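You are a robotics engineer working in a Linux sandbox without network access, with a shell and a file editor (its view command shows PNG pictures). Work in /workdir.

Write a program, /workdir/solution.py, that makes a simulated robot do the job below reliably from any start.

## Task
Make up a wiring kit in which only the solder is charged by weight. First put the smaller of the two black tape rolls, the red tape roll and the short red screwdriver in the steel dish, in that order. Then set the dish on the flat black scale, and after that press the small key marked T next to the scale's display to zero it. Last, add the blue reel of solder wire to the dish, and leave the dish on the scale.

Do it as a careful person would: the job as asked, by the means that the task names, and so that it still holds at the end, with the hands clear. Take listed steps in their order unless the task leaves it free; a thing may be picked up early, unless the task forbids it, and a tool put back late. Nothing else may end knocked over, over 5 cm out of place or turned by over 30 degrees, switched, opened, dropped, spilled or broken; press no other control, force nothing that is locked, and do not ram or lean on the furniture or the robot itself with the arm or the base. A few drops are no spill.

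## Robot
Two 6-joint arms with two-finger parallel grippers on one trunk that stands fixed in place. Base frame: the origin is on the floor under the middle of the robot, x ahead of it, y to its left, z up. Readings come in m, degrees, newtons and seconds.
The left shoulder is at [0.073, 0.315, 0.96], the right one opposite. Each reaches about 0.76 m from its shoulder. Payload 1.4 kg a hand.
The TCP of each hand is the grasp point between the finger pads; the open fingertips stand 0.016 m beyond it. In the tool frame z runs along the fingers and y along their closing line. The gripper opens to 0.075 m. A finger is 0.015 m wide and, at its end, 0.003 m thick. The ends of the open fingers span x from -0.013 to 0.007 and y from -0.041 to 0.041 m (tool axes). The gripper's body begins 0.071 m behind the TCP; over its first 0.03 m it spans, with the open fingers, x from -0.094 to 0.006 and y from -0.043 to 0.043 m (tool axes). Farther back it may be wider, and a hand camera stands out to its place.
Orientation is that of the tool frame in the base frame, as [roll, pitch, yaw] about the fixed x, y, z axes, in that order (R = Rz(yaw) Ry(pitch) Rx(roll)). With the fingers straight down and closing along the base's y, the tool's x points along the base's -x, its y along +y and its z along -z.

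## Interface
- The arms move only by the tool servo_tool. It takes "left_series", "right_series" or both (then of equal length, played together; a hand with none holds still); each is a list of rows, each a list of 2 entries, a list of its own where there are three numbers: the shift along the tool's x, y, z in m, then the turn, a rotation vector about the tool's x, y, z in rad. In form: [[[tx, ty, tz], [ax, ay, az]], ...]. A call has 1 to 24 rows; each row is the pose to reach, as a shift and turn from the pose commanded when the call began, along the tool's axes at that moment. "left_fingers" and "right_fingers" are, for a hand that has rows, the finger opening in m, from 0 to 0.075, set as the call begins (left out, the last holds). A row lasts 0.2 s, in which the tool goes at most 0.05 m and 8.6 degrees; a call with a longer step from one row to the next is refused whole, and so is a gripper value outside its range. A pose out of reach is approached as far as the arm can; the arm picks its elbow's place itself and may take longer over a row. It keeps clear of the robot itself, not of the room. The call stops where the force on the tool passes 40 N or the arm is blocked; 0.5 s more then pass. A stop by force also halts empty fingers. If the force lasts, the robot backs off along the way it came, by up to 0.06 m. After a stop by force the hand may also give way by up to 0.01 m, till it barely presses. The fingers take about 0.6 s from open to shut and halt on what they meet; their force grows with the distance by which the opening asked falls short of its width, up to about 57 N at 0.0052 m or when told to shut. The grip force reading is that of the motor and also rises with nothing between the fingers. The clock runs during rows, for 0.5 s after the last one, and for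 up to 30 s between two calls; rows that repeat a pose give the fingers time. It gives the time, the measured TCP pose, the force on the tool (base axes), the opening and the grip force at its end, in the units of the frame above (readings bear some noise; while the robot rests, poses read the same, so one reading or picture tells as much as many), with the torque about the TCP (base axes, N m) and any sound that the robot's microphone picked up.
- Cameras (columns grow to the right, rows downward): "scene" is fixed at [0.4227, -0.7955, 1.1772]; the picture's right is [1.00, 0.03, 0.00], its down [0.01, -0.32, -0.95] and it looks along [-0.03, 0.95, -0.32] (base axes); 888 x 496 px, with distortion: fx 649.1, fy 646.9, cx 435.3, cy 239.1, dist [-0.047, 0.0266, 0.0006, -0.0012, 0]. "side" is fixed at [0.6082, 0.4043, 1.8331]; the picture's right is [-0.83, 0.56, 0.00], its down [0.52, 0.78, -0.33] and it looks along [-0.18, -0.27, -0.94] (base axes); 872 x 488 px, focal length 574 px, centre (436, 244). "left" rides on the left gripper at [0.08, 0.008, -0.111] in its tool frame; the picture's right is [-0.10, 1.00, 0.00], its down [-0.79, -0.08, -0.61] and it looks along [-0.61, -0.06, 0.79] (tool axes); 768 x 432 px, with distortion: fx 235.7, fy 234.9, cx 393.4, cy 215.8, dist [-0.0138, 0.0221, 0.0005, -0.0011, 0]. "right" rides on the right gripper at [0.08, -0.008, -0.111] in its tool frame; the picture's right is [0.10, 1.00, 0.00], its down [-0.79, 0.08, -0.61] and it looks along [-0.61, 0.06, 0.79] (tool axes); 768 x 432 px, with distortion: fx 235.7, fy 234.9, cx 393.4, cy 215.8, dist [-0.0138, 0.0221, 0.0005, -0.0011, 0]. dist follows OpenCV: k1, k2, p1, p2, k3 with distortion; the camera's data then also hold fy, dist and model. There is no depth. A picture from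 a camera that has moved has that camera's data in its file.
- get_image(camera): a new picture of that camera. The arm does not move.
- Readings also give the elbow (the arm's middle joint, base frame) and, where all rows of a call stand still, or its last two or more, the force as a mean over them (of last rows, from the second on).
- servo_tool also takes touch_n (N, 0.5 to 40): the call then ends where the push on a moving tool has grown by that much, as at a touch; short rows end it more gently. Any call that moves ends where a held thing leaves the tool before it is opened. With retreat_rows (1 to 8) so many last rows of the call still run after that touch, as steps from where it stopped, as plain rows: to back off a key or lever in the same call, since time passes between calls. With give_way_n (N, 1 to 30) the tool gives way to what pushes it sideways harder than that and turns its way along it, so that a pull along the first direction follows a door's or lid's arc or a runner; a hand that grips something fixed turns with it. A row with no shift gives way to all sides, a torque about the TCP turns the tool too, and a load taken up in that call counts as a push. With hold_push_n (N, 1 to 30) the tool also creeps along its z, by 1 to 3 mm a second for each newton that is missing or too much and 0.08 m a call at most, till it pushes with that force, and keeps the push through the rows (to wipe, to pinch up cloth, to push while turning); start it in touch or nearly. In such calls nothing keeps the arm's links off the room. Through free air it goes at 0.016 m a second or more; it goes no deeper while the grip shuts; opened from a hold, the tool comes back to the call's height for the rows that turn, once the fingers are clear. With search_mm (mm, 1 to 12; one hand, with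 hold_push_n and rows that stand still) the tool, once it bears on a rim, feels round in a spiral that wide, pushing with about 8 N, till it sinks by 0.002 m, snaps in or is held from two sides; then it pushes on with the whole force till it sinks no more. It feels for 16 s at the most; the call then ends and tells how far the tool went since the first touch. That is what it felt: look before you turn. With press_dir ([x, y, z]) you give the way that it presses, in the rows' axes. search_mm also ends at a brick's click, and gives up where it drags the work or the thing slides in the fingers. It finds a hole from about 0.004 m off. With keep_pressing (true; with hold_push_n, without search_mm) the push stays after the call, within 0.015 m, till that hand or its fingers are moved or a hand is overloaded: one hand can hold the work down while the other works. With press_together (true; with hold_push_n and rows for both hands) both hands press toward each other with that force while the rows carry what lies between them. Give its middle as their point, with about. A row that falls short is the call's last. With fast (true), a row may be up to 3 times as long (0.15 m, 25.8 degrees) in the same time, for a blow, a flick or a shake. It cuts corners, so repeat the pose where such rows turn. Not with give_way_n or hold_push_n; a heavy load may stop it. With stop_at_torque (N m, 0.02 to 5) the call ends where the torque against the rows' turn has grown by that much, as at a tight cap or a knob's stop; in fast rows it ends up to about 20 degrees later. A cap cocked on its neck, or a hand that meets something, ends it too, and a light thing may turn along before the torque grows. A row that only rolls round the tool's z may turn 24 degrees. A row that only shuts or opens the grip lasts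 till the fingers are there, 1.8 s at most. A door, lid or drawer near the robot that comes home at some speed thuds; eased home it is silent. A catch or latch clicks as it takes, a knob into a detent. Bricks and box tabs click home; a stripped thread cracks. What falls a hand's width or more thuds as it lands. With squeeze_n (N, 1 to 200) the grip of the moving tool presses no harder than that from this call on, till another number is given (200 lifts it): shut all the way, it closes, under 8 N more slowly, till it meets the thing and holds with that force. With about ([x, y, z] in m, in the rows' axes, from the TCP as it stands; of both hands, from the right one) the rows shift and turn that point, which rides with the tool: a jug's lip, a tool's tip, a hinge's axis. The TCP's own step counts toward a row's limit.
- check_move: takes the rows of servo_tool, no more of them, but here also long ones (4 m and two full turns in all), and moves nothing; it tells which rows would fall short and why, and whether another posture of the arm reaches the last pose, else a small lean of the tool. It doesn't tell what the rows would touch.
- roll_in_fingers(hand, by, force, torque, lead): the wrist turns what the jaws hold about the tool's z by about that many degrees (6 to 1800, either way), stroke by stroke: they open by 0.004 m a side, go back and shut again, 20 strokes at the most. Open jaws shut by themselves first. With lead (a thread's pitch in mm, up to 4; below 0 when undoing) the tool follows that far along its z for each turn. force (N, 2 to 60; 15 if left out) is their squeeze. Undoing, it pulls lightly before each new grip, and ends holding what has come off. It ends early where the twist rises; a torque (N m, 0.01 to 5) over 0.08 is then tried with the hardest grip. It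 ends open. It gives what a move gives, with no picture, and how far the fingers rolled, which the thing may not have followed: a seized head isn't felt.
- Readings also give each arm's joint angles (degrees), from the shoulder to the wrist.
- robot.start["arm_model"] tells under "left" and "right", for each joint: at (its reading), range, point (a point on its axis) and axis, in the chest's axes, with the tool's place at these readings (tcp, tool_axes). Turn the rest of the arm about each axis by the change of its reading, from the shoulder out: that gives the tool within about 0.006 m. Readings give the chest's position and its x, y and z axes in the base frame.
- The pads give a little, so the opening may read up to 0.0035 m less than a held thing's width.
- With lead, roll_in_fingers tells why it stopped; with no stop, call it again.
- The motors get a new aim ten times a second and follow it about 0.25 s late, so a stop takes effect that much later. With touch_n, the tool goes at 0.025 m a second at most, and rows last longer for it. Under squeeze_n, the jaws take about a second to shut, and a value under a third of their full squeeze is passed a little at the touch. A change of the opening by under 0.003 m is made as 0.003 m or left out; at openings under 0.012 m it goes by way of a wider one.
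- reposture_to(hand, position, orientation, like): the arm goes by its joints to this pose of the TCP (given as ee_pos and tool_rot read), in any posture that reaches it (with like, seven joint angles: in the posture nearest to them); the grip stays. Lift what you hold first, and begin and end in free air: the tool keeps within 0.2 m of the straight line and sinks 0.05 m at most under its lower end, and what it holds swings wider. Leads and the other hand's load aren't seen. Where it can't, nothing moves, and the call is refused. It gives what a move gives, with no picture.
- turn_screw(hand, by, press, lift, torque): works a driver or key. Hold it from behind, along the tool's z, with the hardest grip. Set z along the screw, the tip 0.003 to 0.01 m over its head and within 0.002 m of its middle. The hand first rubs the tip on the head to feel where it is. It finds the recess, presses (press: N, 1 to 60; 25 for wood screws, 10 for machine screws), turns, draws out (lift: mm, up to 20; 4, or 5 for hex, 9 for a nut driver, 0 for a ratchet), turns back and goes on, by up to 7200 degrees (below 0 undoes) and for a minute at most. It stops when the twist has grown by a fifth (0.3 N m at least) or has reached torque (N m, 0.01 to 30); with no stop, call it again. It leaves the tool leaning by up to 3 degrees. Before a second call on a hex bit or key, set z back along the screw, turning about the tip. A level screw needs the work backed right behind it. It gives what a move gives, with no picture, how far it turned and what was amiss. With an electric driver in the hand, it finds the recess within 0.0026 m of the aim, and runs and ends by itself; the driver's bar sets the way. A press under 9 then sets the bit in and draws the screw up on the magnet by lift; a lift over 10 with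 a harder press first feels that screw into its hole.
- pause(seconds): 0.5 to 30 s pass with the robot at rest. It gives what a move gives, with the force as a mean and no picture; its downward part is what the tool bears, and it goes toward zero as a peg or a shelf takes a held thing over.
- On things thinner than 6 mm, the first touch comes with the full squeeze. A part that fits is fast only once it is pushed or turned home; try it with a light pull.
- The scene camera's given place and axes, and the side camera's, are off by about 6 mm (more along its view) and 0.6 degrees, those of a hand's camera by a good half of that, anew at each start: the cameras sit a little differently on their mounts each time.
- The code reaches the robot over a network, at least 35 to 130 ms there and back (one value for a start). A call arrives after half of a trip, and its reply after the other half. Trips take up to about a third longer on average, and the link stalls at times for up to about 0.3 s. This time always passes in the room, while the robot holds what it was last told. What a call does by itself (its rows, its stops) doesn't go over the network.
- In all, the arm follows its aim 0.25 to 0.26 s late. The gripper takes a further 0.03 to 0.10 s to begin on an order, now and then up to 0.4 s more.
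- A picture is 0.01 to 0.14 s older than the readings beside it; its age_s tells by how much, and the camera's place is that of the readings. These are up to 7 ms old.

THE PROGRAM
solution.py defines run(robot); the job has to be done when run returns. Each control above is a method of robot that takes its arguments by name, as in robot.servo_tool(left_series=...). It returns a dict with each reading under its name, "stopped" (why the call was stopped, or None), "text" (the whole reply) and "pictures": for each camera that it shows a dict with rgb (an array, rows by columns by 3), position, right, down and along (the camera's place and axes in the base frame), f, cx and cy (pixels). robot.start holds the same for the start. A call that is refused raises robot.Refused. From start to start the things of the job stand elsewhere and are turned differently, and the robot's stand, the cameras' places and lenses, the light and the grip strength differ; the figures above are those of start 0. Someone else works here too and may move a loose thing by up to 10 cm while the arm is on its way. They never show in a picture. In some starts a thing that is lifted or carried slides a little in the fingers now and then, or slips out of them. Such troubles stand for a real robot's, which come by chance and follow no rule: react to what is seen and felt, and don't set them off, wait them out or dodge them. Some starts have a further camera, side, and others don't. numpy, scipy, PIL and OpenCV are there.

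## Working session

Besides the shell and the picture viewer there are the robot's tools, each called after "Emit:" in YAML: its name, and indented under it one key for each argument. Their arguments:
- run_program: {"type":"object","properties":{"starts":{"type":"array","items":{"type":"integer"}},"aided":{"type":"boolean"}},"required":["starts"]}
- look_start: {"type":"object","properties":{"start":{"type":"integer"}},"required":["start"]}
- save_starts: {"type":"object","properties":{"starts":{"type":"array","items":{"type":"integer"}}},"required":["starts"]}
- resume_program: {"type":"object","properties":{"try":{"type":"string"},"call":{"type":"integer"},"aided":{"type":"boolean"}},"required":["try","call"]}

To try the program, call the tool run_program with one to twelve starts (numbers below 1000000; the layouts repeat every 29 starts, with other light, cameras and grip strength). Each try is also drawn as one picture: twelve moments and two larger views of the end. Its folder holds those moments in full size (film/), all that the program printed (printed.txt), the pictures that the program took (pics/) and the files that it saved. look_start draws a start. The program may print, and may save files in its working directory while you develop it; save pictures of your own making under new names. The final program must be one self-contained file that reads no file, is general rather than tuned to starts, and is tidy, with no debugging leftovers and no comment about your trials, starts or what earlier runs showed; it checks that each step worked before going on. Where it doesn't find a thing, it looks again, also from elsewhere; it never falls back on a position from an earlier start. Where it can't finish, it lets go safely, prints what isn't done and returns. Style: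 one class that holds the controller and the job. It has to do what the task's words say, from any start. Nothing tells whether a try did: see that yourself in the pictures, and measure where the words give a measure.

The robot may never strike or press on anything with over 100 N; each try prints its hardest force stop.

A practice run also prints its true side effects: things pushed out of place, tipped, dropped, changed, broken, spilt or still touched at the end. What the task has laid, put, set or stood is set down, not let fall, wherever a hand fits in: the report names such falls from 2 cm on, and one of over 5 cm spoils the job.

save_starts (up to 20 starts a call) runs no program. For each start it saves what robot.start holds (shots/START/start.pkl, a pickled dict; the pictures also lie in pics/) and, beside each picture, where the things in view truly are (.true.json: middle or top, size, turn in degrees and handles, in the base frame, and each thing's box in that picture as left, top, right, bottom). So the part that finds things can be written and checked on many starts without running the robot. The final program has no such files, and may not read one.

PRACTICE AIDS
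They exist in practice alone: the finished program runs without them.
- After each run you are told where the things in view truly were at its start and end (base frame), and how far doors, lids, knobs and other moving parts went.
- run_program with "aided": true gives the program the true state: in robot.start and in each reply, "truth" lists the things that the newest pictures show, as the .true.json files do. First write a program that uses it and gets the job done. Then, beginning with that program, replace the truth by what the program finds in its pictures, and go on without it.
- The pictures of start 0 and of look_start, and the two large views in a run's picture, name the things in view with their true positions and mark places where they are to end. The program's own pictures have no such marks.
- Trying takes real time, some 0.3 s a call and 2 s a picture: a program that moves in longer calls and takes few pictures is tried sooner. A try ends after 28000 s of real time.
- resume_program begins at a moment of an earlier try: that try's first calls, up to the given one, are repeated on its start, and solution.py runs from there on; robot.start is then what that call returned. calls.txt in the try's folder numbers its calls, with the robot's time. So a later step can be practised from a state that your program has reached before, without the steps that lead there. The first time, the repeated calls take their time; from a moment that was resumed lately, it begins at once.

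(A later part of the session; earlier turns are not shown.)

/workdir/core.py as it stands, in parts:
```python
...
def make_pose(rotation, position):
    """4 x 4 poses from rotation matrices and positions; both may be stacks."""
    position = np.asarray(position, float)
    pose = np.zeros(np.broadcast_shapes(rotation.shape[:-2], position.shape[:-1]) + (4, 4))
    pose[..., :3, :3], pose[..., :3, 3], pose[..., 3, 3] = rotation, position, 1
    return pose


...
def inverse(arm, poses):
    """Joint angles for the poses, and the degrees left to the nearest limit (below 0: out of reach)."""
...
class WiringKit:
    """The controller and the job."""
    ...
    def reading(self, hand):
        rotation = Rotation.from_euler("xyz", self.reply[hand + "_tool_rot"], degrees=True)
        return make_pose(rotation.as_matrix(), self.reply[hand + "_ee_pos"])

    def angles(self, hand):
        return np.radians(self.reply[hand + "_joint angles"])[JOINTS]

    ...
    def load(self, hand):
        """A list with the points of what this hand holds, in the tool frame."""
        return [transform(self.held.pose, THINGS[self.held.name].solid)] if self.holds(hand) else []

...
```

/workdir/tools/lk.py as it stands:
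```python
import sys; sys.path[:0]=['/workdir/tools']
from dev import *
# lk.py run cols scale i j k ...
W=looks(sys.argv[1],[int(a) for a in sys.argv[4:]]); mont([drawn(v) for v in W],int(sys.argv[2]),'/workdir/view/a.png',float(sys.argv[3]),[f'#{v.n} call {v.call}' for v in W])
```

View /workdir/view/a.png

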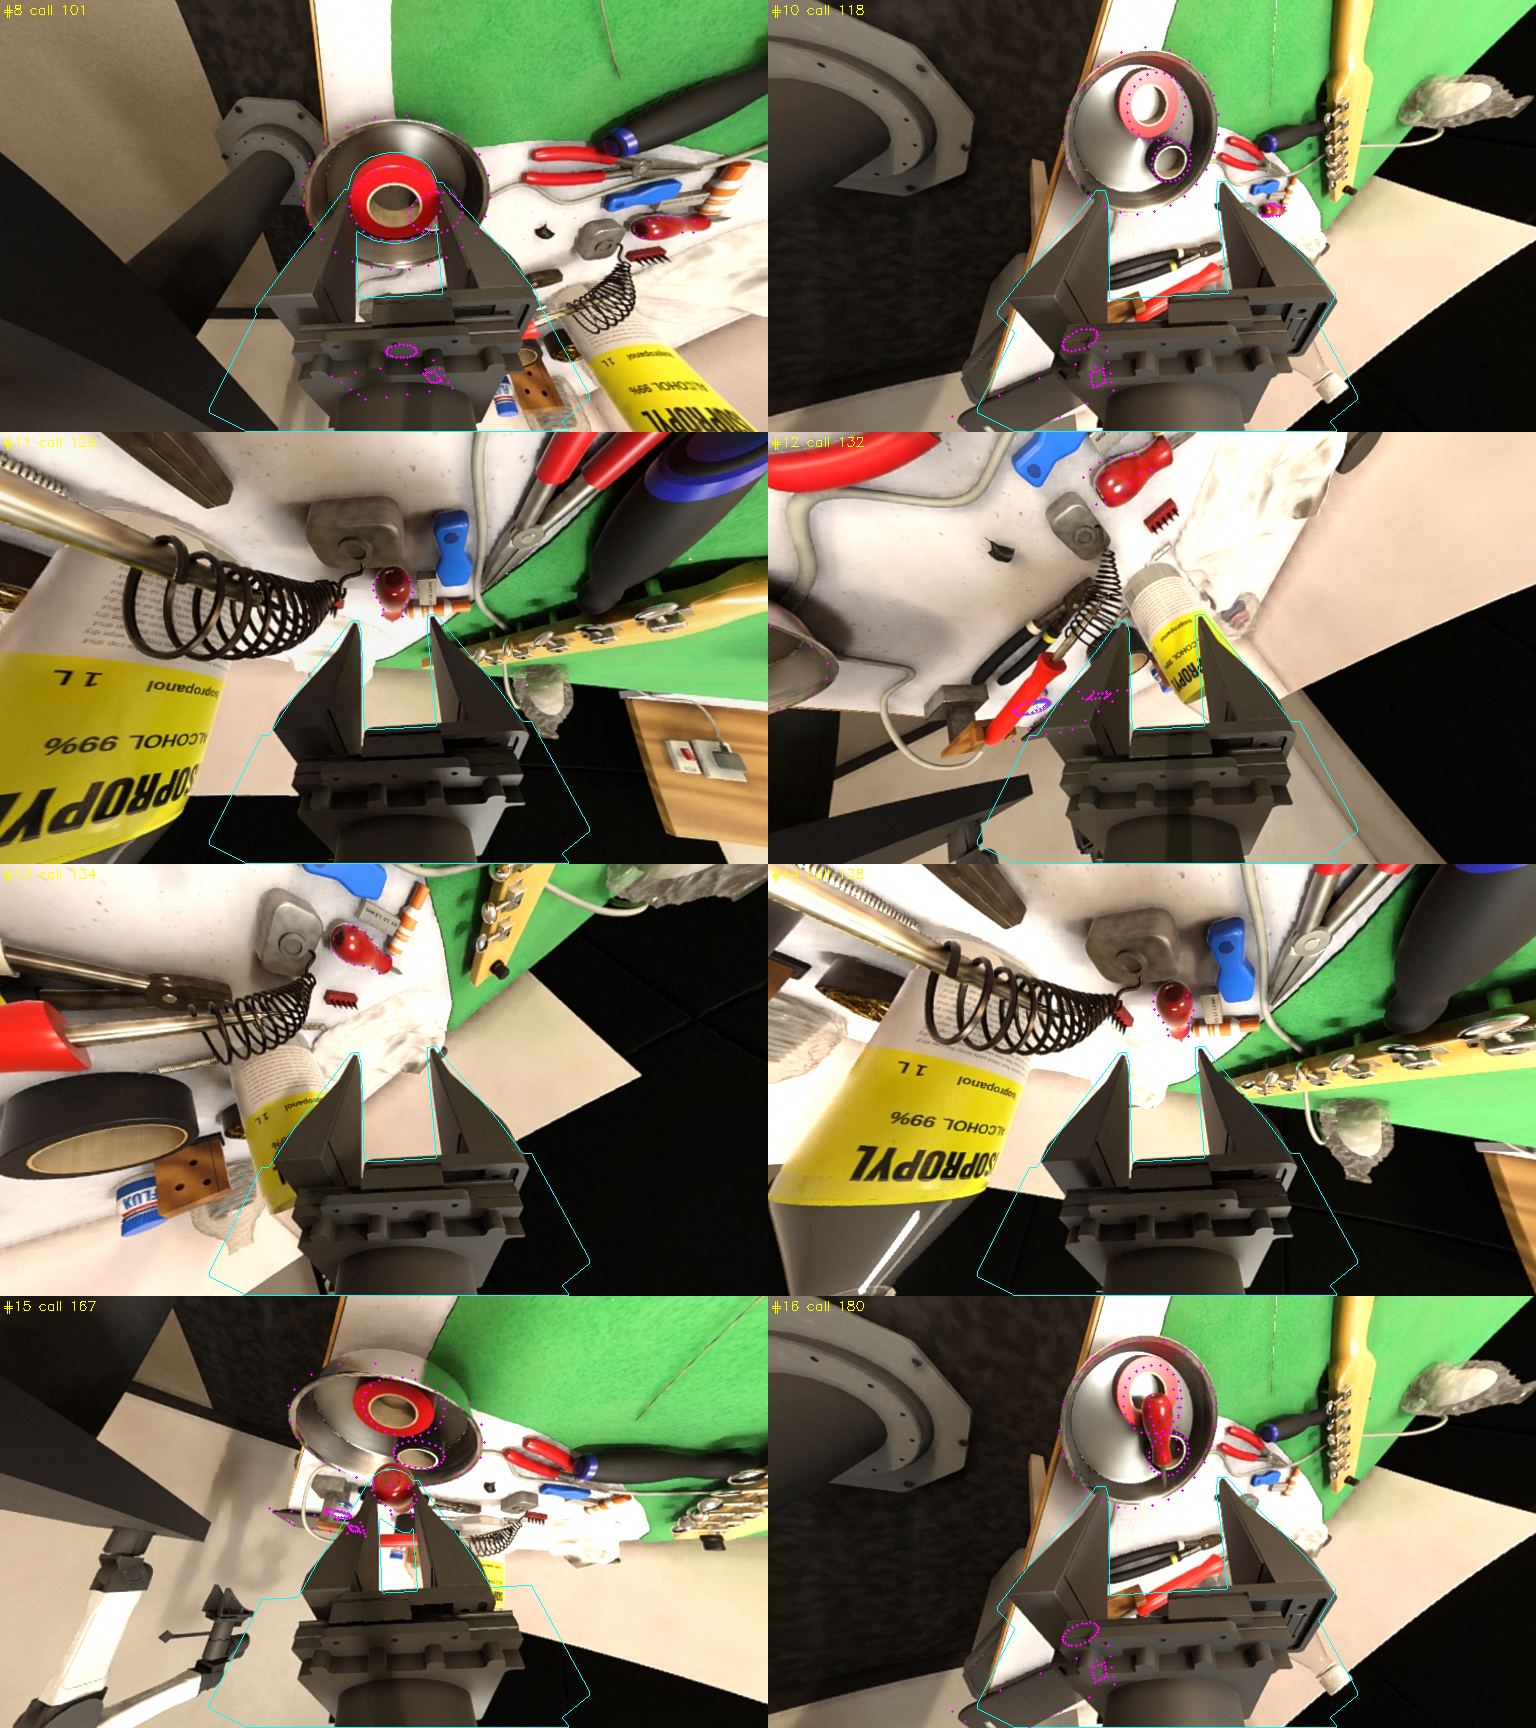

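```bash
cd /workdir; python3 tools/lk.py 010_start0 2 1 18 19 20 22 24 26 28 32; cat > tools/calls.py <<'E'
import sys; sys.path[:0]=['/workdir/tools']
from dev import *
# calls.py run hand from to [thing]
L=pickle.load(open(f'/workdir/runs/{sys.argv[1]}/log.pkl','rb')); h=sys.argv[2]
for i in range(int(sys.argv[3]),int(sys.argv[4])+1):
    n,k,r=L[i]
    if n!='servo_tool' or h+'_series' not in k: continue
    rows=np.array(k[h+'_series']); Rm=Rotation.from_euler('xyz',r[h+'_tool_rot'],degrees=True).as_matrix()
    t=[f"{t['centre']} t{t.get('tilt')}" for t in r.get('truth') or [] if len(sys.argv)>5 and sys.argv[5] in t['name']]
    print(i,len(rows),'d',Rm@rows[-1,0]*1e3,np.degrees(Rm@rows[-1,1]),'at',np.array(r[h+'_ee_pos'])*1e3,np.degrees(Rm[:2,2]),'q',np.delete(r[h+'_joint angles'],2)[1:5],'Fz',r[h+'_contact_force'][2],'g',r[h+'_finger_gap'],*t,r['stopped'] or '','OOR' if 'out of reach' in r['text'] else '')
E
python3 tools/calls.py 010_start0 left 120 163 | cut -c1-150; python3 tools/calls.py 010_start0 left 189 216 dish
```

```text
120 13 d [136.4  37.2 -87.4] [-20.3  -9.7  23.5] at [695.9 298.7 830.1] [34.1  3.4] q [75.3 23.6 44.5 93.5] Fz 0.4 g 0.075  
121 1 d [0. 0. 0.] [0. 0. 0.] at [694.3 298.2 823.7] [33.6  3.3] q [75.6 24.1 44.2 93.4] Fz -0.8 g 0.0469  
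122 1 d [1.  1.  6.7] [-0.6 -0.4  0.2] at [699.3 298.1 844.5] [35.1  3.1] q [75.3 20.7 46.1 93. ] Fz 0.2 g 0.0469  
123 2 d [ -4.3   1.2 -13.7] [-0.1  1.4 -0.1] at [693.1 300.3 826.9] [33.4  2.7] q [76.  22.5 45.8 92.5] Fz 0.6 g 0.0469  
124 1 d [ 2.4 -1.   3.4] [ 0.3 -0.7 -0.1] at [693.5 299.7 822.7] [33.3  2.7] q [76.4 22.5 45.4 92.6] Fz -0.2 g 0.0469  
125 1 d [ 1.9 -0.4  7.6] [ 0.3 -0.8 -0. ] at [697.9 299.8 837.9] [34.5  2.8] q [77.3 17.8 47.9 92.6] Fz 0.5 g 0.0469  
126 1 d [-2.8 -0.5 -7.2] [ 0.2  0.7 -0.1] at [689.3 299.3 811.2] [32.3  3. ] q [76.3 24.9 44.4 92.9] Fz -2.2 g 0.0469  
127 3 d [ 5.8  0.1 19. ] [ 0.1 -2.  -0.1] at [700.1 299.5 840.7] [35.   2.8] q [76.6 19.  46.7 92.8] Fz -1.2 g 0.0469  
128 2 d [-5.2 -0.3 -9.8] [0.1 1.3 0. ] at [693.7 299.5 826.5] [33.6  3.1] q [75.4 23.9 44.8 92.9] Fz -1.7 g 0.0469  
130 17 d [-39.7  14.4  98.3] [ 14.2   1.4 -45.9] at [644.4 300.2 920.4] [ 28.9 -10.9] q [58.3 34.5 56.4 78.6] Fz 0.5 g 0.0469  
131 17 d [  8.4 -37.7 -23. ] [ 13.7 -15.5 -55. ] at [678.7 282.2 914.9] [ 24.2 -27.2] q [65.1 25.6 61.8 60.6] Fz -2.0 g 0.0469  
133 16 d [10.2  8.2 -0.8] [-2.7 -1.1 60.1] at [688.6 276.7 897.9] [36.9  4.4] q [62.6 36.5 41.3 98.6] Fz 1.3 g 0.0469  
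135 14 d [  0.9 -23.6 -71.4] [-38.9   4.5  30.5] at [697.5 300.1 842.4] [34.9 -6.2] q [76.2 19.8 46.5 82.2] Fz 0.5 g 0.0469  
136 1 d [0. 0. 0.] [0. 0. 0.] at [697.7 300.  842.9] [35.  -6.2] q [76.1 19.8 46.4 82.3] Fz -0.1 g 0.0469  
137 1 d [-1.4 -0.3 -6. ] [-0.5  0.6  0.2] at [695.4 299.8 834.9] [34.2 -6.5] q [77.4 18.5 47.3 82. ] Fz 1.3 g 0.0469  
139 2 d [  0.8   1.7 -15. ] [ 0.1 -0.4 -0.1] at [691.3 300.1 804. ] [33.  -6.7] q [76.7 26.4 41.7 81.6] Fz -2.2 g 0.0469  
140 3 d [ 5.2  1.4 15.7] [ 0.4 -1.8 -0.1] at [699.1 301.5 822.7] [35.1 -6.6] q [75.3 26.1 40.9 81.6] Fz -0.9 g 0.0469  
141 1 d [-2.6 -0.  -2.5] [ 0.3  0.7 -0.1] at [694.  301.8 818.1] [34.2 -6.4] q [74.3 28.6 40.5 81.9] Fz -1.2 g 0.0469  
142 1 d [ 2.6 -0.3  1.8] [ 0.  -0.4 -0.1] at [701.  301.7 829.5] [35.5 -6.6] q [75.2 25.  41.5 81.6] Fz -2.2 g 0.0469  
143 2 d [-4.8 -0.3 -9.1] [0.  1.3 0.2] at [694.3 301.4 816.5] [33.9 -6.5] q [75.7 26.1 41.9 81.8] Fz -1.8 g 0.0469  
144 1 d [2.3 0.1 3.4] [ 0.  -0.7  0.1] at [699.5 302.1 827.2] [35.1 -6.4] q [75.8 24.1 42.3 81.8] Fz 0.6 g 0.0469  
145 1 d [-3.  -0.7 -7. ] [-0.1  0.7  0. ] at [698.2 301.6 823.7] [34.8 -6.4] q [76.1 24.2 42.4 81.8] Fz 0.3 g 0.0469  
146 3 d [ -2.1  -0.2 -19.6] [-0.1  0.4  0.1] at [691.8 300.3 793.5] [33.3 -6.5] q [76.3 29.7 38.4 81.9] Fz 0.0 g 0.0469  
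147 2 d [ 4.9  1.2 10.2] [ 0.1 -1.5  0. ] at [699.  301.9 800.8] [34.8 -6.4] q [76.3 28.9 37.4 81.8] Fz -1.5 g 0.0469  
148 1 d [-2.2 -0.4  3.3] [ 0.   0.3 -0.1] at [696.3 302.4 808. ] [34.5 -6.4] q [75.1 29.5 38.3 81.8] Fz 0.6 g 0.0469  
149 1 d [ 0.4 -0.9 -4. ] [ 0.   0.  -0.1] at [700.7 301.  812.6] [35.3 -6.4] q [75.4 28.4 38.2 81.9] Fz -0.2 g 0.0469  
150 2 d [-4.3  0.4 -8.3] [-0.1  1.   0. ] at [693.6 301.7 797. ] [33.9 -6.4] q [75.4 31.1 37.2 81.8] Fz 0.1 g 0.0469  
151 1 d [ 3.1 -0.1  6.8] [ 0.  -0.8 -0.1] at [696.7 301.3 802.4] [34.5 -6.4] q [75.3 30.5 37.2 81.9] Fz 0.5 g 0.0469  
152 2 d [  0.    0.2 -10.4] [ 0.   0.  -0.1] at [698.2 302.4 798. ] [34.9 -6.4] q [75.5 31.1 35.9 81.8] Fz 2.3 g 0.0469  
153 1 d [-1.4 -0.9 -5.9] [-0.   0.4 -0.2] at [698.7 301.  794.7] [35.  -6.6] q [75.5 32.2 34.6 81.8] Fz 0.5 g 0.0469  
154 1 d [-1.9  0.4 -2.6] [-0.1  0.7  0.2] at [697.3 302.3 794.8] [34.7 -6.5] q [75.3 32.2 35.1 81.8] Fz 0.2 g 0.0469  
155 1 d [-0.4 -0.8 -2.8] [-0.1  0.3  0.1] at [697.1 301.9 794. ] [34.5 -6.4] q [76.1 30.6 36.3 81.8] Fz 1.4 g 0.0469  
156 1 d [-0.2 -0.4 -2. ] [-0.1  0.   0. ] at [697.1 301.  793.8] [34.5 -6.5] q [76.2 30.5 36.3 81.8] Fz 1.8 g 0.0469  
157 1 d [-0.2  0.5 -1.8] [-0.1  0.   0.1] at [700.2 301.4 793.6] [35.1 -6.5] q [76.2 31.  35.  81.8] Fz 2.5 g 0.0469  
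158 1 d [-3.3  0.1 -1.5] [-0.1  0.8  0.1] at [699.3 300.4 793.3] [35.1 -6.5] q [75.5 32.4 34.2 81.8] Fz 1.7 g 0.0469  
159 1 d [0. 0. 0.] [0. 0. 0.] at [698.6 300.5 792.1] [34.9 -6.6] q [75.8 31.9 34.8 81.7] Fz 2.7 g 0.024  
160 6 d [-0.4  0.1 45. ] [0. 0. 0.] at [689.4 300.7 827.9] [33.3 -6.6] q [74.8 24.9 44.8 81.7] Fz -0.8 g 0.024  
161 2 d [ 8.7 -0.1  8.9] [ 0.1 -2.  -0. ] at [695.5 300.9 829.4] [34.  -6.6] q [78.5 17.6 47.5 81.7] Fz 1.0 g 0.024  
162 1 d [ 2.8 -0.4  7.5] [ 0.1 -1.1 -0.1] at [695.9 300.7 830.4] [34.1 -6.5] q [79.1 16.1 48.3 81.9] Fz 0.1 g 0.024  
163 1 d [ 2.7 -0.2  6.4] [-0.  -1.  -0.1] at [693.6 300.2 822.4] [33.4 -6.4] q [81.2 13.3 49.9 81.9] Fz -4.2 g 0.024  
189 2 d [ -0.3  -0.7 -13.6] [-0.1  0.1  0.1] at [350.3 331.3 797.5] [21.9  1.2] q [  6.7 150.9   0.   92.7] Fz 0.4 g 0.024 [0.423, 0.327, 0.783] t2  
190 1 d [-1.5 -0.5 -0. ] [-0.1  0.1  0.1] at [348.8 330.8 796.4] [21.7  1.2] q [  6.7 151.1   0.1  92.7] Fz 1.6 g 0.024 [0.423, 0.327, 0.783] t2  
191 1 d [0. 0. 0.] [0. 0. 0.] at [350.3 331.1 797.1] [22.1  1.2] q [  6.7 151.1  -0.3  92.8] Fz 1.3 g 0.0036 [0.421, 0.327, 0.784] t4  
192 6 d [ 4.1  0.1 44.8] [0. 0. 0.] at [324.5 330.9 824.5] [16.5  1.2] q [ -2.1 148.2  17.4  92.4] Fz -7.5 g 0.0036 [0.392, 0.326, 0.802] t4  
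194 18 d [-35.  -88.8  97. ] [-1.3  3.9 -4.1] at [287.5 239.9 917.1] [13.2 -0.9] q [-14.9 133.3  49.3  95.6] Fz -3.8 g 0.0036 [0.352, 0.233, 0.891] t8  
195 17 d [ -19.7 -257.6    4.9] [ -2.6  -3.  -11. ] at [326.8 -14.1 916.3] [16.  -5.2] q [ 25.9  89.1  51.7 101. ] Fz -5.6 g 0.0036 [0.391, -0.03, 0.891] t4  
196 17 d [  14.9 -140.   -72.2] [-0.8 -1.4 -4.8] at [ 353.7 -150.5  845.1] [16.8 -6.5] q [ 63.7  40.5  62.2 102.3] Fz -4.5 g 0.0036 [0.417, -0.171, 0.818] t4  
198 13 d [44.4 22.9 39.9] [  2.7   4.7 -22.1] at [ 381.9 -108.3  874. ] [10.4 -7.6] q [51.8 55.5 60.6 94.8] Fz -4.4 g 0.0036 [0.427, -0.15, 0.841] t9  
200 9 d [-0.  31.3 43.5] [4.2 3.7 2.2] at [380.2 -73.  912.4] [ 6.8 -3.6] q [49.4 50.3 73.5 93.5] Fz -7.5 g 0.0036 [0.424, -0.112, 0.874] t14  
202 11 d [  0.6 -61.8 -71.2] [-7.7 -7.4  0.4] at [ 375.7 -124.2  851.6] [ 13.8 -11.7] q [49.8 65.4 47.4 96. ] Fz -2.1 g 0.0036 [0.426, -0.164, 0.825] t4  
204 4 d [  8.  -11.8  -6.3] [-2.8 -4.   0.3] at [ 382.6 -133.6  839.6] [ 17.2 -13.6] q [50.3 68.7 39.9 98.2] Fz -3.7 g 0.0036 [0.434, -0.173, 0.817] t2  
205 2 d [ 0.3 -2.2 -9.4] [-0.7 -0.5 -0.2] at [ 384.  -137.8  833.7] [ 18.  -14.7] q [50.6 70.1 36.8 98.4] Fz -1.6 g 0.0036 [0.436, -0.178, 0.813] t3  
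206 1 d [-0.7  1.7 -3. ] [0.3 0.4 0.1] at [ 383.9 -136.6  831.2] [ 17.8 -14.4] q [50.8 70.4 36.7 98.4] Fz -2.3 g 0.0036 [0.435, -0.177, 0.81] t3  
207 2 d [ -1.3   1.1 -12.6] [0.1 0.2 0. ] at [ 383.8 -136.8  822.6] [ 17.8 -14.3] q [51.6 70.8 35.6 98.5] Fz 1.8 g 0.0036 [0.435, -0.177, 0.801] t3  
208 1 d [-0.5  0.7 -4. ] [-0.1  0.2  0. ] at [ 384.4 -135.7  821.9] [ 18.4 -14. ] q [51.6 71.1 35.2 99.2] Fz 2.7 g 0.0034 [0.435, -0.177, 0.802] t4  
209 1 d [-1.  -0.4 -3.3] [-0.4  0.8 -0.1] at [ 384.1 -136.1  821.7] [ 18.5 -14.1] q [51.6 71.1 35.1 99.2] Fz 1.8 g 0.0034 [0.435, -0.177, 0.802] t4  
210 1 d [-0.7 -0.1 -3.1] [-0.2  0.9 -0.1] at [ 384.3 -136.   821.3] [ 18.3 -14.3] q [51.5 71.4 34.8 98.9] Fz 4.5 g 0.0034 [0.435, -0.177, 0.802] t4  
211 1 d [-0.8 -0.2 -2.7] [-0.   0.7 -0.3] at [ 384.4 -136.1  821. ] [ 18.  -14.5] q [51.6 71.3 34.8 98.5] Fz 3.0 g 0.0034 [0.436, -0.177, 0.802] t4  
212 1 d [-0.9 -0.1 -2.5] [ 0.3  0.4 -0.3] at [ 384.9 -136.1  820.9] [ 17.6 -14.6] q [51.7 71.  35.1 98. ] Fz 1.6 g 0.0034 [0.436, -0.177, 0.801] t3  
213 1 d [-1.3 -0.1 -2.4] [ 0.4 -0.1 -0.3] at [ 384.3 -136.9  820.9] [ 17.5 -14.6] q [51.8 70.6 35.5 98. ] Fz 3.4 g 0.0034 [0.436, -0.177, 0.801] t3  
214 1 d [0. 0. 0.] [0. 0. 0.] at [ 389.  -147.3  821.6] [ 18.4 -16.9] q [52.2 70.6 32.4 97.6] Fz 1.1 g 0.0236 [0.437, -0.178, 0.799] t0  
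215 6 d [ 1.  -1.8 45. ] [0. 0. 0.] at [ 385.8 -142.4  843.7] [ 17.4 -15.2] q [50.8 67.3 39.3 97.5] Fz -3.1 g 0.0236 [0.437, -0.178, 0.799] t0  
216 3 d [ 3.1 -4.4 22.6] [-1.8 -1.1  0. ] at [ 391.3 -151.4  874. ] [ 18.7 -17.9] q [48.7 65.  40.3 97.3] Fz -2.8 g 0.0236 [0.437, -0.178, 0.799] t0  
```

View /workdir/view/a.png

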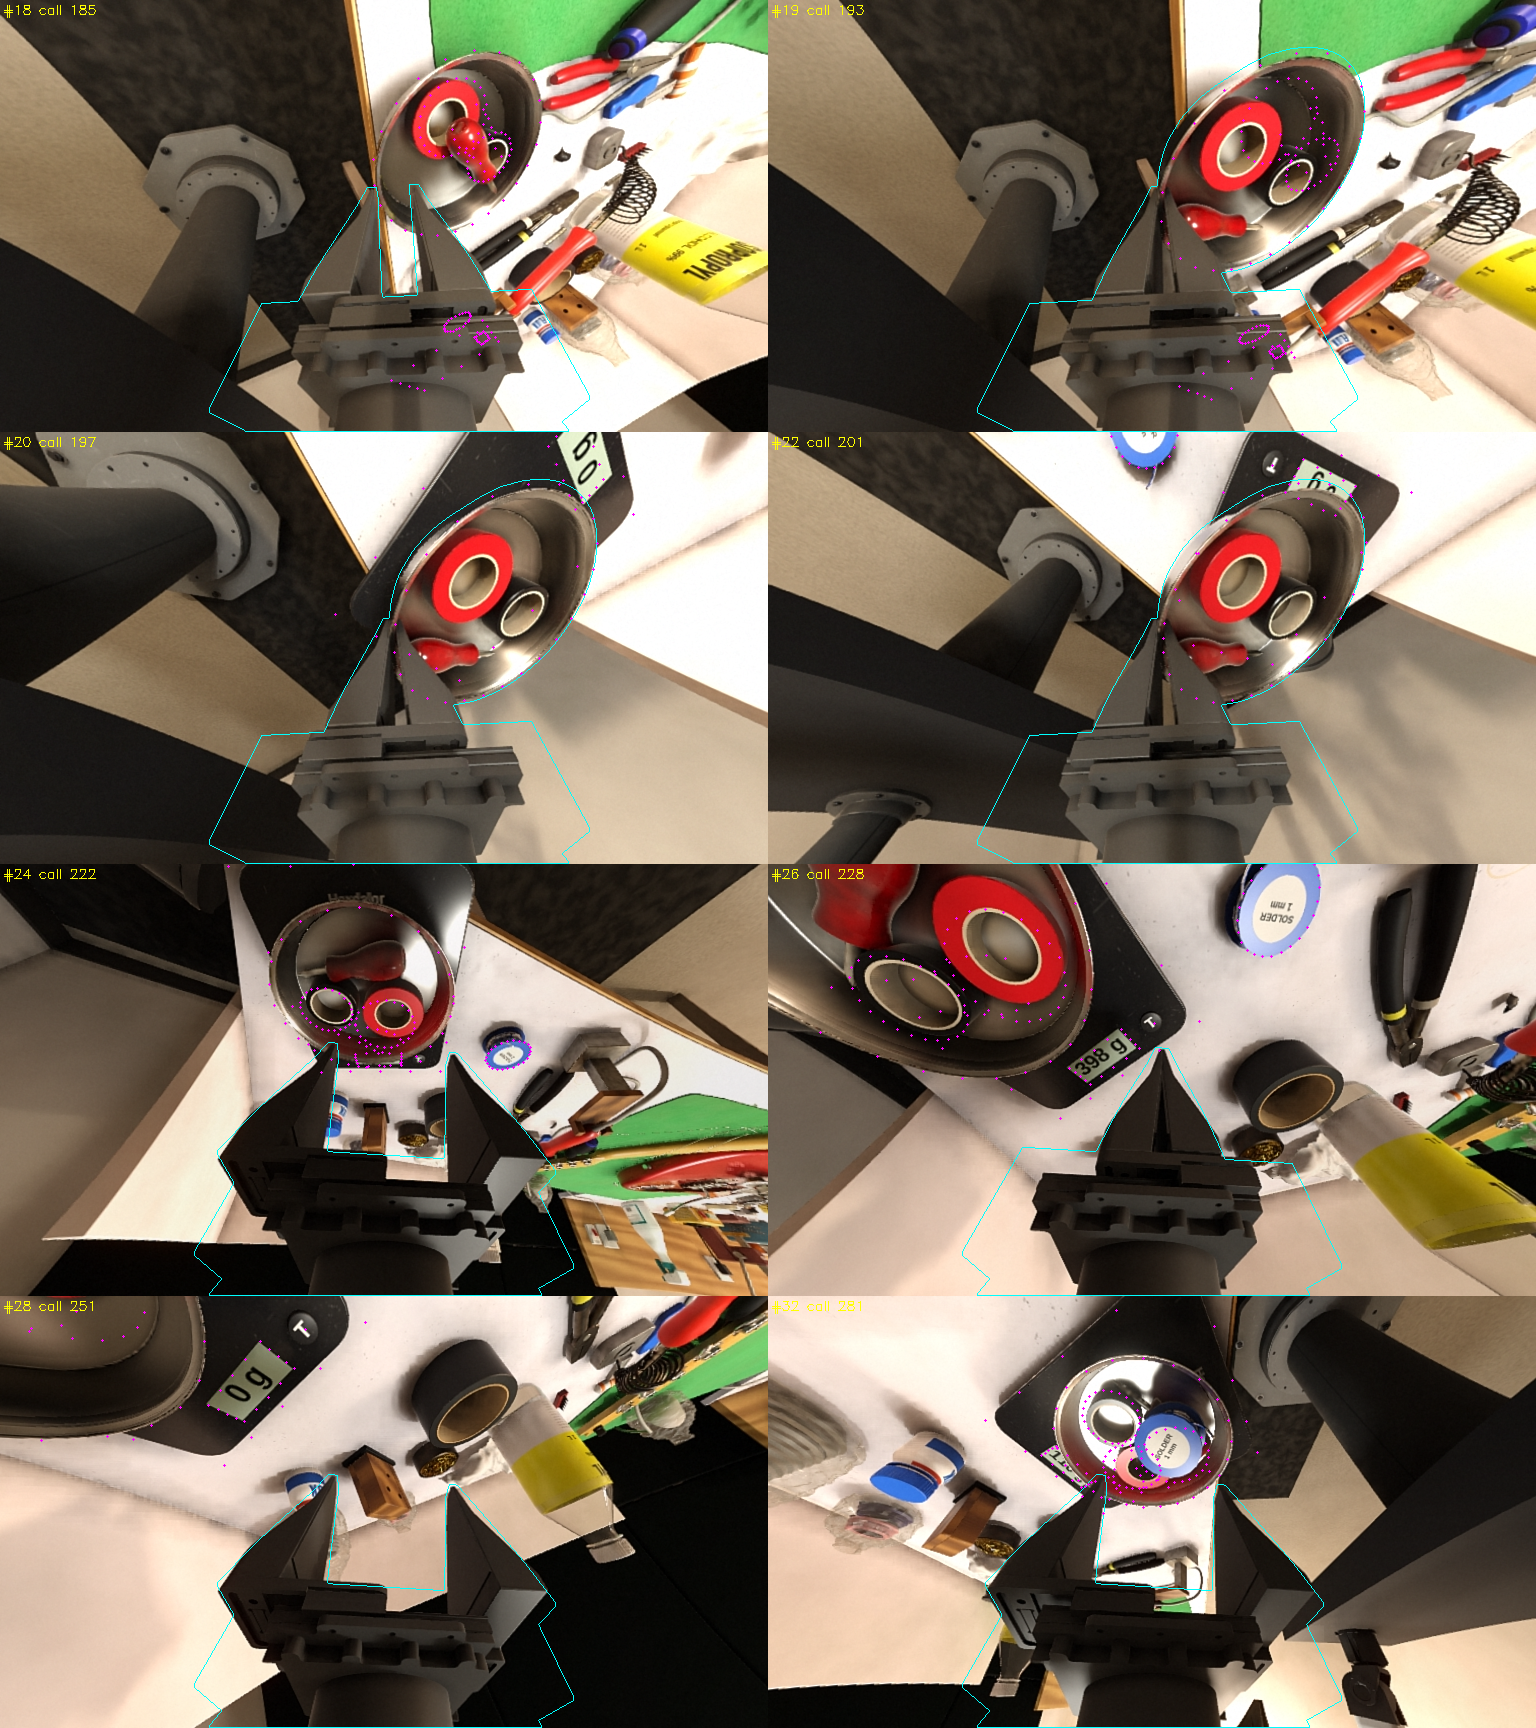

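```bash
cd /workdir; cat >> tools/dev.py <<'E'
def joint_log(run,hand):
    """call, rows, commanded joints (per row), read joints"""
    L=pickle.load(open(f'/workdir/runs/{run}/log.pkl','rb')); k=WiringKit(Record(start=L[0][2])); arm=k.arms[hand]; cmd=arm.command; out=[]
    for i,(n,kw,r) in enumerate(L):
        if n not in('servo_tool','pause'): continue
        k.reply=r
        if n=='pause': P=cmd[None]
        elif hand+'_series' not in kw: continue
        else:
            rows=np.array(kw[hand+'_series']); P=cmd@make_pose(Rotation.from_rotvec(rows[:,1]).as_matrix(),rows[:,0])
        rd=k.reading(hand); cmd=rd if r['stopped'] or 'out of reach' in r['text'] else P[-1]
        q=np.degrees(inverse(arm,np.r_[P,[rd]])[0]); out.append(Record(call=i,c=q[:-1],q=q[-1],raw=np.degrees(k.angles(hand)),t=r['time_s'],reading=rd,command=cmd,reply=r))
    return out,arm
E
python3 - <<'E'
import sys; sys.path[:0]=['/workdir/tools']
from dev import *
J,arm=joint_log('010_start0','left')
for a,b in zip(J,J[1:]):
    if 46<=b.call<=70 or 120<=b.call<=128 or 139<=b.call<=163 or 189<=b.call<=207: print(b.call,len(b.c),'dc',b.c[-1]-a.c[-1],'dq',b.q-a.q,'lag',b.c[-1]-b.q)
E
```

```text
46 19 dc [ 39.6  47.3 -34.5 -21.6   6.1  49.5] dq [ 39.   45.3 -32.2 -22.6   5.5  49.2] lag [ 0.4  1.4 -1.9  1.1  0.5  0.5]
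47 1 dc [0. 0. 0. 0. 0. 0.] dq [ 0.1  0.  -0.1  0.1  0.3  0.4] lag [ 0.3  1.4 -1.8  1.1  0.2  0.1]
48 1 dc [ 0.2  1.4 -1.9  1.1  0.2  0.1] dq [ 0.1  1.4 -1.7  1.   0.1 -0. ] lag [ 0.4  1.5 -2.   1.2  0.2  0.2]
50 3 dc [ 0.2  1.4  1.3 -2.7  0.1  0.2] dq [ 0.3  1.4  0.  -1.8 -0.   0.1] lag [ 0.3  1.5 -0.8  0.3  0.3  0.3]
51 1 dc [-0.   0.   1.2 -0.9  0.1  0.1] dq [ 0.   0.3  1.1 -1.   0.2  0.3] lag [ 0.2  1.2 -0.7  0.4  0.1  0.2]
52 2 dc [-0.1  0.8  1.9 -2.8 -0.2 -0.2] dq [ 0.   1.5  0.5 -1.7  0.   0.1] lag [ 0.1  0.4  0.7 -0.7 -0.1 -0.1]
53 2 dc [-0.1  0.2  2.5 -3.1 -0.2 -0.2] dq [-0.2  0.5  2.1 -3.  -0.1 -0.2] lag [ 0.2  0.1  1.1 -0.7 -0.2 -0.1]
54 1 dc [0. 0. 0. 0. 0. 0.] dq [ 0.   0.   0.4 -0.4 -0.2 -0.1] lag [ 0.2  0.1  0.6 -0.3  0.  -0. ]
55 6 dc [ 0.  -3.  -4.9  7.9  0.   0. ] dq [ 0.1 -1.7 -3.9  7.2  0.   0. ] lag [ 0.  -1.2 -0.4  0.4  0.  -0.1]
56 2 dc [-0.1 -1.1 -1.3  0.8 -0.  -0. ] dq [-0.2 -1.3 -1.6  1.   0.  -0. ] lag [ 0.1 -1.  -0.1  0.1 -0.  -0.1]
57 15 dc [ -0.  -10.7  14.3  -3.1  -3.4 -26.2] dq [ -0.  -10.9  14.   -2.9  -3.2 -25.9] lag [ 0.1 -0.8  0.2 -0.1 -0.2 -0.3]
58 14 dc [  0.   -7.4  19.5 -12.6  -3.1 -23.4] dq [  0.2  -8.7  19.  -12.1  -2.9 -23.5] lag [-0.1  0.5  0.7 -0.6 -0.5 -0.3]
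59 1 dc [-0.1  0.5  0.7 -0.7 -0.5 -0.2] dq [-0.   0.6  0.9 -1.  -0.3 -0.1] lag [-0.2  0.4  0.5 -0.3 -0.6 -0.4]
61 3 dc [-0.1  2.3  1.  -3.1 -0.2 -0.1] dq [-0.1  2.4  1.5 -3.2 -0.2 -0.1] lag [-0.2  0.3  0.  -0.2 -0.6 -0.3]
62 1 dc [-0.  -0.2 -0.4  0.1  0.   0. ] dq [-0.  -0.  -0.1  0.  -0.2  0.1] lag [-0.2  0.1 -0.3 -0.1 -0.3 -0.4]
63 1 dc [ 0.  -0.2 -0.3  0.1  0.2 -0.1] dq [-0.1 -0.  -0.3  0.1  0.  -0.1] lag [-0.1 -0.  -0.3 -0.2 -0.1 -0.4]
64 2 dc [ 0.1  1.5  1.3 -3.   0.2  0. ] dq [ 0.1  0.9  0.6 -2.9  0.1 -0.2] lag [-0.1  0.5  0.5 -0.3 -0.  -0.2]
65 2 dc [-0.   0.6  0.7 -0.1  0.1  0.3] dq [ 0.   0.6  0.9 -0.5  0.   0.1] lag [-0.1  0.5  0.3  0.1  0.1  0. ]
66 2 dc [-0.   1.3  0.6 -1.8  0.1  0.2] dq [-0.1  1.2  0.4 -1.  -0.1  0.2] lag [-0.   0.6  0.5 -0.6  0.2  0. ]
67 1 dc [ 0.1  0.1  0.3 -0.7  0.2  0. ] dq [ 0.1  0.1  0.1 -0.3  0.2 -0.1] lag [-0.1  0.6  0.7 -1.   0.2  0.1]
68 1 dc [0. 0. 0. 0. 0. 0.] dq [ 0.1 -0.   0.1  0.  -0.2  0.1] lag [-0.1  0.6  0.6 -1.   0.4  0. ]
69 6 dc [ 0.  -4.7 -3.6  8.3  0.   0. ] dq [ 0.1 -2.9 -2.8  7.3  0.1  0. ] lag [-0.2 -1.1 -0.2  0.   0.3  0. ]
70 2 dc [-0.1 -1.5 -1.   1.1 -0.1  0. ] dq [-0.  -1.6 -1.   0.9 -0.   0.2] lag [-0.2 -1.  -0.2  0.2  0.2 -0.1]
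120 13 dc [ -6.1  39.3 -47.6   0.6  -7.2  25.6] dq [ -6.2  39.5 -47.2   0.2  -7.1  25.6] lag [-0.2  0.3 -0.8  0.7 -0.7  0.3]
121 1 dc [0. 0. 0. 0. 0. 0.] dq [ 0.   0.3  0.5 -0.3 -0.1  0. ] lag [-0.3 -0.  -1.3  0.9 -0.6  0.3]
122 1 dc [-0.3  0.3 -1.9  1.2 -0.5  0.3] dq [-0.1 -0.3 -3.3  1.8 -0.3  0.4] lag [-0.4  0.6  0.1  0.4 -0.8  0.2]
123 2 dc [-0.2  0.2  2.1 -0.9 -0.2 -0.1] dq [-0.3  0.3  2.5 -0.7 -0.5 -0. ] lag [-0.2  0.5 -0.3  0.1 -0.4  0.1]
124 1 dc [ 0.2  0.  -0.5 -0.1  0.3 -0.1] dq [ 0.1  0.7 -0.5 -0.1  0.1 -0. ] lag [-0.1 -0.2 -0.3  0.1 -0.2  0. ]
125 1 dc [ 0.1 -0.5 -0.4  0.1  0.3 -0.1] dq [ 0.   0.3 -3.5  1.7  0.1  0.1] lag [-0.  -1.   2.8 -1.6  0.  -0.1]
126 1 dc [ 0.1 -0.7  2.8 -1.4  0.2 -0.2] dq [ 0.1 -0.4  5.8 -2.7  0.2 -0. ] lag [-0.  -1.3 -0.2 -0.3 -0.  -0.3]
127 3 dc [-0.   0.5 -4.4  1.9 -0.  -0.1] dq [-0.  -0.1 -5.1  1.8 -0.2 -0.1] lag [ 0.  -0.7  0.5 -0.2  0.1 -0.2]
128 2 dc [ 0.1 -0.8  3.4 -1.2  0.1  0. ] dq [ 0.1 -0.8  4.1 -1.4  0.3  0. ] lag [ 0.  -0.8 -0.2  0.  -0.  -0.3]
139 2 dc [-0.2 -1.9  7.5 -5.9 -0.1 -0.3] dq [-0.1 -0.4  7.3 -5.4 -0.2 -0. ] lag [-0.1 -0.8 -0.5 -0.3 -0.3 -0. ]
140 3 dc [-0.1 -0.7 -1.3  0.2  0.1 -0.3] dq [-0.1 -1.5 -0.2 -0.9 -0.1 -0. ] lag [-0.1 -0.  -1.6  0.8 -0.1 -0.3]
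141 1 dc [ 0.1  0.   0.2  0.5  0.2 -0.2] dq [ 0.  -0.9  2.4 -0.4  0.2 -0.2] lag [-0.1  0.9 -3.8  1.7 -0.1 -0.3]
142 1 dc [ 0.   1.7 -3.7  1.6 -0.  -0. ] dq [-0.   0.8 -3.5  1.  -0.3 -0.2] lag [-0.   1.8 -4.   2.4  0.1 -0.2]
143 2 dc [ 0.1 -0.2  1.9 -0.4  0.2  0.2] dq [0.  0.5 1.  0.5 0.2 0.1] lag [ 0.   1.1 -3.1  1.4  0.1 -0.1]
144 1 dc [ 0.  -0.2 -0.  -0.5  0.   0.1] dq [-0.   0.3 -2.4  0.7 -0.  -0. ] lag [ 0.1  0.6 -0.7  0.3  0.2 -0. ]
145 1 dc [ 0.  -0.7  2.8 -1.4  0.   0.1] dq [ 0.  -0.4  1.4 -0.7  0.  -0. ] lag [ 0.1  0.2  0.7 -0.3  0.2  0.1]
146 3 dc [ 0.  -0.1  4.5 -4.   0.   0.1] dq [ 0.1  0.6  4.9 -3.6  0.   0.2] lag [-0.  -0.5  0.3 -0.7  0.2  0. ]
147 2 dc [-0.1 -0.5 -0.6 -0.3 -0.  -0.1] dq [-0.1  0.1 -1.2 -0.8 -0.  -0. ] lag [ 0.  -1.1  0.9 -0.3  0.2 -0. ]
148 1 dc [ 0.  -0.8  0.8  0.4  0.  -0. ] dq [-0.  -1.4  1.   0.7  0.  -0. ] lag [ 0.1 -0.6  0.7 -0.6  0.2 -0. ]
149 1 dc [ 0.1  0.4  0.  -0.4 -0.  -0. ] dq [ 0.2  0.4 -1.5  0.   0.   0. ] lag [ 0.  -0.6  2.2 -1.1  0.1 -0.1]
150 2 dc [-0.1  0.1  1.4 -0.4 -0.1 -0. ] dq [-0.1  0.   2.7 -0.9  0.   0. ] lag [ 0.  -0.6  0.9 -0.6  0.  -0.2]
151 1 dc [ 0.   0.1 -1.3  0.5 -0.1 -0.1] dq [ 0.  -0.1 -0.6 -0.1  0.   0. ] lag [ 0.  -0.4  0.2  0.  -0.  -0.3]
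152 2 dc [-0.   0.5  1.4 -1.8 -0.1 -0.1] dq [-0.1  0.2  0.8 -1.4 -0.  -0. ] lag [ 0.1 -0.1  0.7 -0.4 -0.1 -0.4]
153 1 dc [ 0.1  0.4  0.3 -0.3 -0.  -0.1] dq [ 0.1 -0.1  1.1 -1.3 -0.1 -0.3] lag [ 0.   0.5 -0.1  0.5  0.  -0.2]
154 1 dc [-0.   0.5 -0.8  0.9  0.1  0.2] dq [-0.1  0.  -0.3  0.6  0.   0. ] lag [ 0.1  1.  -0.6  0.8  0.1 -0. ]
155 1 dc [ 0.1  0.6 -0.6  0.3  0.1  0.2] dq [ 0.1  0.6 -1.3  0.9  0.1  0.1] lag [0.1 0.9 0.1 0.3 0.1 0.1]
156 1 dc [ 0.  -0.1  0.6 -0.5 -0.   0.1] dq [ 0.1  0.   0.  -0.  -0.  -0. ] lag [ 0.1  0.8  0.7 -0.3  0.1  0.2]
157 1 dc [-0.1 -0.1  0.6 -0.5 -0.   0.1] dq [-0.   0.1  0.2 -1.1 -0.  -0. ] lag [0.1 0.5 1.1 0.3 0.1 0.3]
158 1 dc [-0.  -0.3  0.5  0.5  0.   0.1] dq [ 0.1 -0.7  1.5 -0.8  0.   0.1] lag [-0.   1.   0.1  1.7  0.1  0.3]
159 1 dc [0. 0. 0. 0. 0. 0.] dq [-0.   0.5 -0.8  0.7 -0.1  0.2] lag [0.  0.5 0.9 1.  0.2 0.1]
160 6 dc [-0.  -0.4 -9.5  9.9 -0.  -0. ] dq [-0.1 -1.4 -6.2  9.6 -0.1 -0. ] lag [ 0.1  1.6 -2.4  1.2  0.2  0.1]
161 2 dc [ 0.1  4.3 -9.4  3.5  0.1  0. ] dq [ 0.   4.  -8.   3.1  0.1  0.1] lag [ 0.1  1.9 -3.7  1.6  0.2  0.1]
162 1 dc [ 0.1 -1.2  0.7 -1.  -0.  -0.1] dq [ 0.   1.  -2.2  1.1  0.1 -0.1] lag [ 0.1 -0.3 -0.9 -0.5  0.2  0. ]
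163 1 dc [ 0.  -2.5  4.1 -2.6 -0.1 -0. ] dq [ 0.1 -0.4  2.3 -1.1  0.2  0.1] lag [ 0.1 -2.4  1.  -2.  -0.1 -0. ]
189 2 dc [ 0.2  3.4  1.1 -4.4  0.   0.3] dq [ 0.   3.6  0.8 -4.4  0.   0. ] lag [ 0.3  0.7  0.3 -0.4  0.3  0.3]
190 1 dc [ 0.1 -0.3  0.3  0.1  0.   0.3] dq [ 0.2  0.1  0.2 -0.1  0.1  0.3] lag [ 0.3  0.3  0.3 -0.3  0.2  0.3]
191 1 dc [0. 0. 0. 0. 0. 0.] dq [-0.1 -0.   0.  -0.4 -0.  -0.1] lag [0.4 0.4 0.3 0.1 0.2 0.4]
192 6 dc [ -0.  -10.3  -4.3  14.6  -0.   -0. ] dq [ 0.3 -8.8 -2.9 17.7 -0.3  0.4] lag [ 0.1 -1.1 -1.1 -2.9  0.5 -0. ]
194 18 dc [ 24.1 -12.1 -15.   32.4   4.6  19.6] dq [ 24.2 -12.8 -14.9  32.    3.1  19.6] lag [ 0.  -0.4 -1.3 -2.5  2.  -0. ]
195 17 dc [ 30.2  40.4 -43.8   3.2   6.5  18.3] dq [ 29.9  40.9 -44.3   2.4   5.4  18.1] lag [ 0.3 -0.9 -0.7 -1.7  3.   0.1]
196 17 dc [  5.2  38.  -49.4  10.3   1.2   0.1] dq [  5.5  37.6 -48.5  10.4   1.3   1. ] lag [-0.1 -0.6 -1.6 -1.9  2.9 -0.9]
198 13 dc [ -6.3 -14.1  16.3  -2.   -9.5 -27.4] dq [ -6.1 -11.9  15.1  -1.6  -7.5 -27.7] lag [-0.3 -2.8 -0.4 -2.3  0.9 -0.6]
200 9 dc [-2.2 -2.1 -6.4 14.  -1.   0.3] dq [-2.4 -2.3 -5.3 12.9 -1.3 -0.3] lag [-0.  -2.6 -1.4 -1.2  1.2  0.1]
202 11 dc [  4.6   2.2  16.3 -28.4   3.5   4. ] dq [  4.2   0.4  15.2 -26.2   2.5   3.7] lag [ 0.3 -0.8 -0.3 -3.5  2.3  0.3]
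204 4 dc [ 0.5  0.3  3.  -7.7  2.3 -0.1] dq [ 0.5  0.6  3.2 -7.4  2.2  0.4] lag [ 0.4 -1.1 -0.5 -3.8  2.4 -0.2]
205 2 dc [ 0.1  0.5  1.6 -3.   0.1 -0.2] dq [ 0.2  0.2  1.5 -3.1  0.2 -0.2] lag [ 0.3 -0.7 -0.4 -3.7  2.3 -0.2]
206 1 dc [-0.1  0.2  0.   0.2 -0.2  0.1] dq [-0.1  0.2  0.1  0.   0.   0. ] lag [ 0.2 -0.7 -0.4 -3.5  2.1 -0.1]
207 2 dc [-0.   1.   1.1 -1.9 -0.2  0. ] dq [ 0.   0.8  0.5 -1.2  0.1  0. ] lag [ 0.2 -0.6  0.2 -4.2  1.9 -0.1]
```

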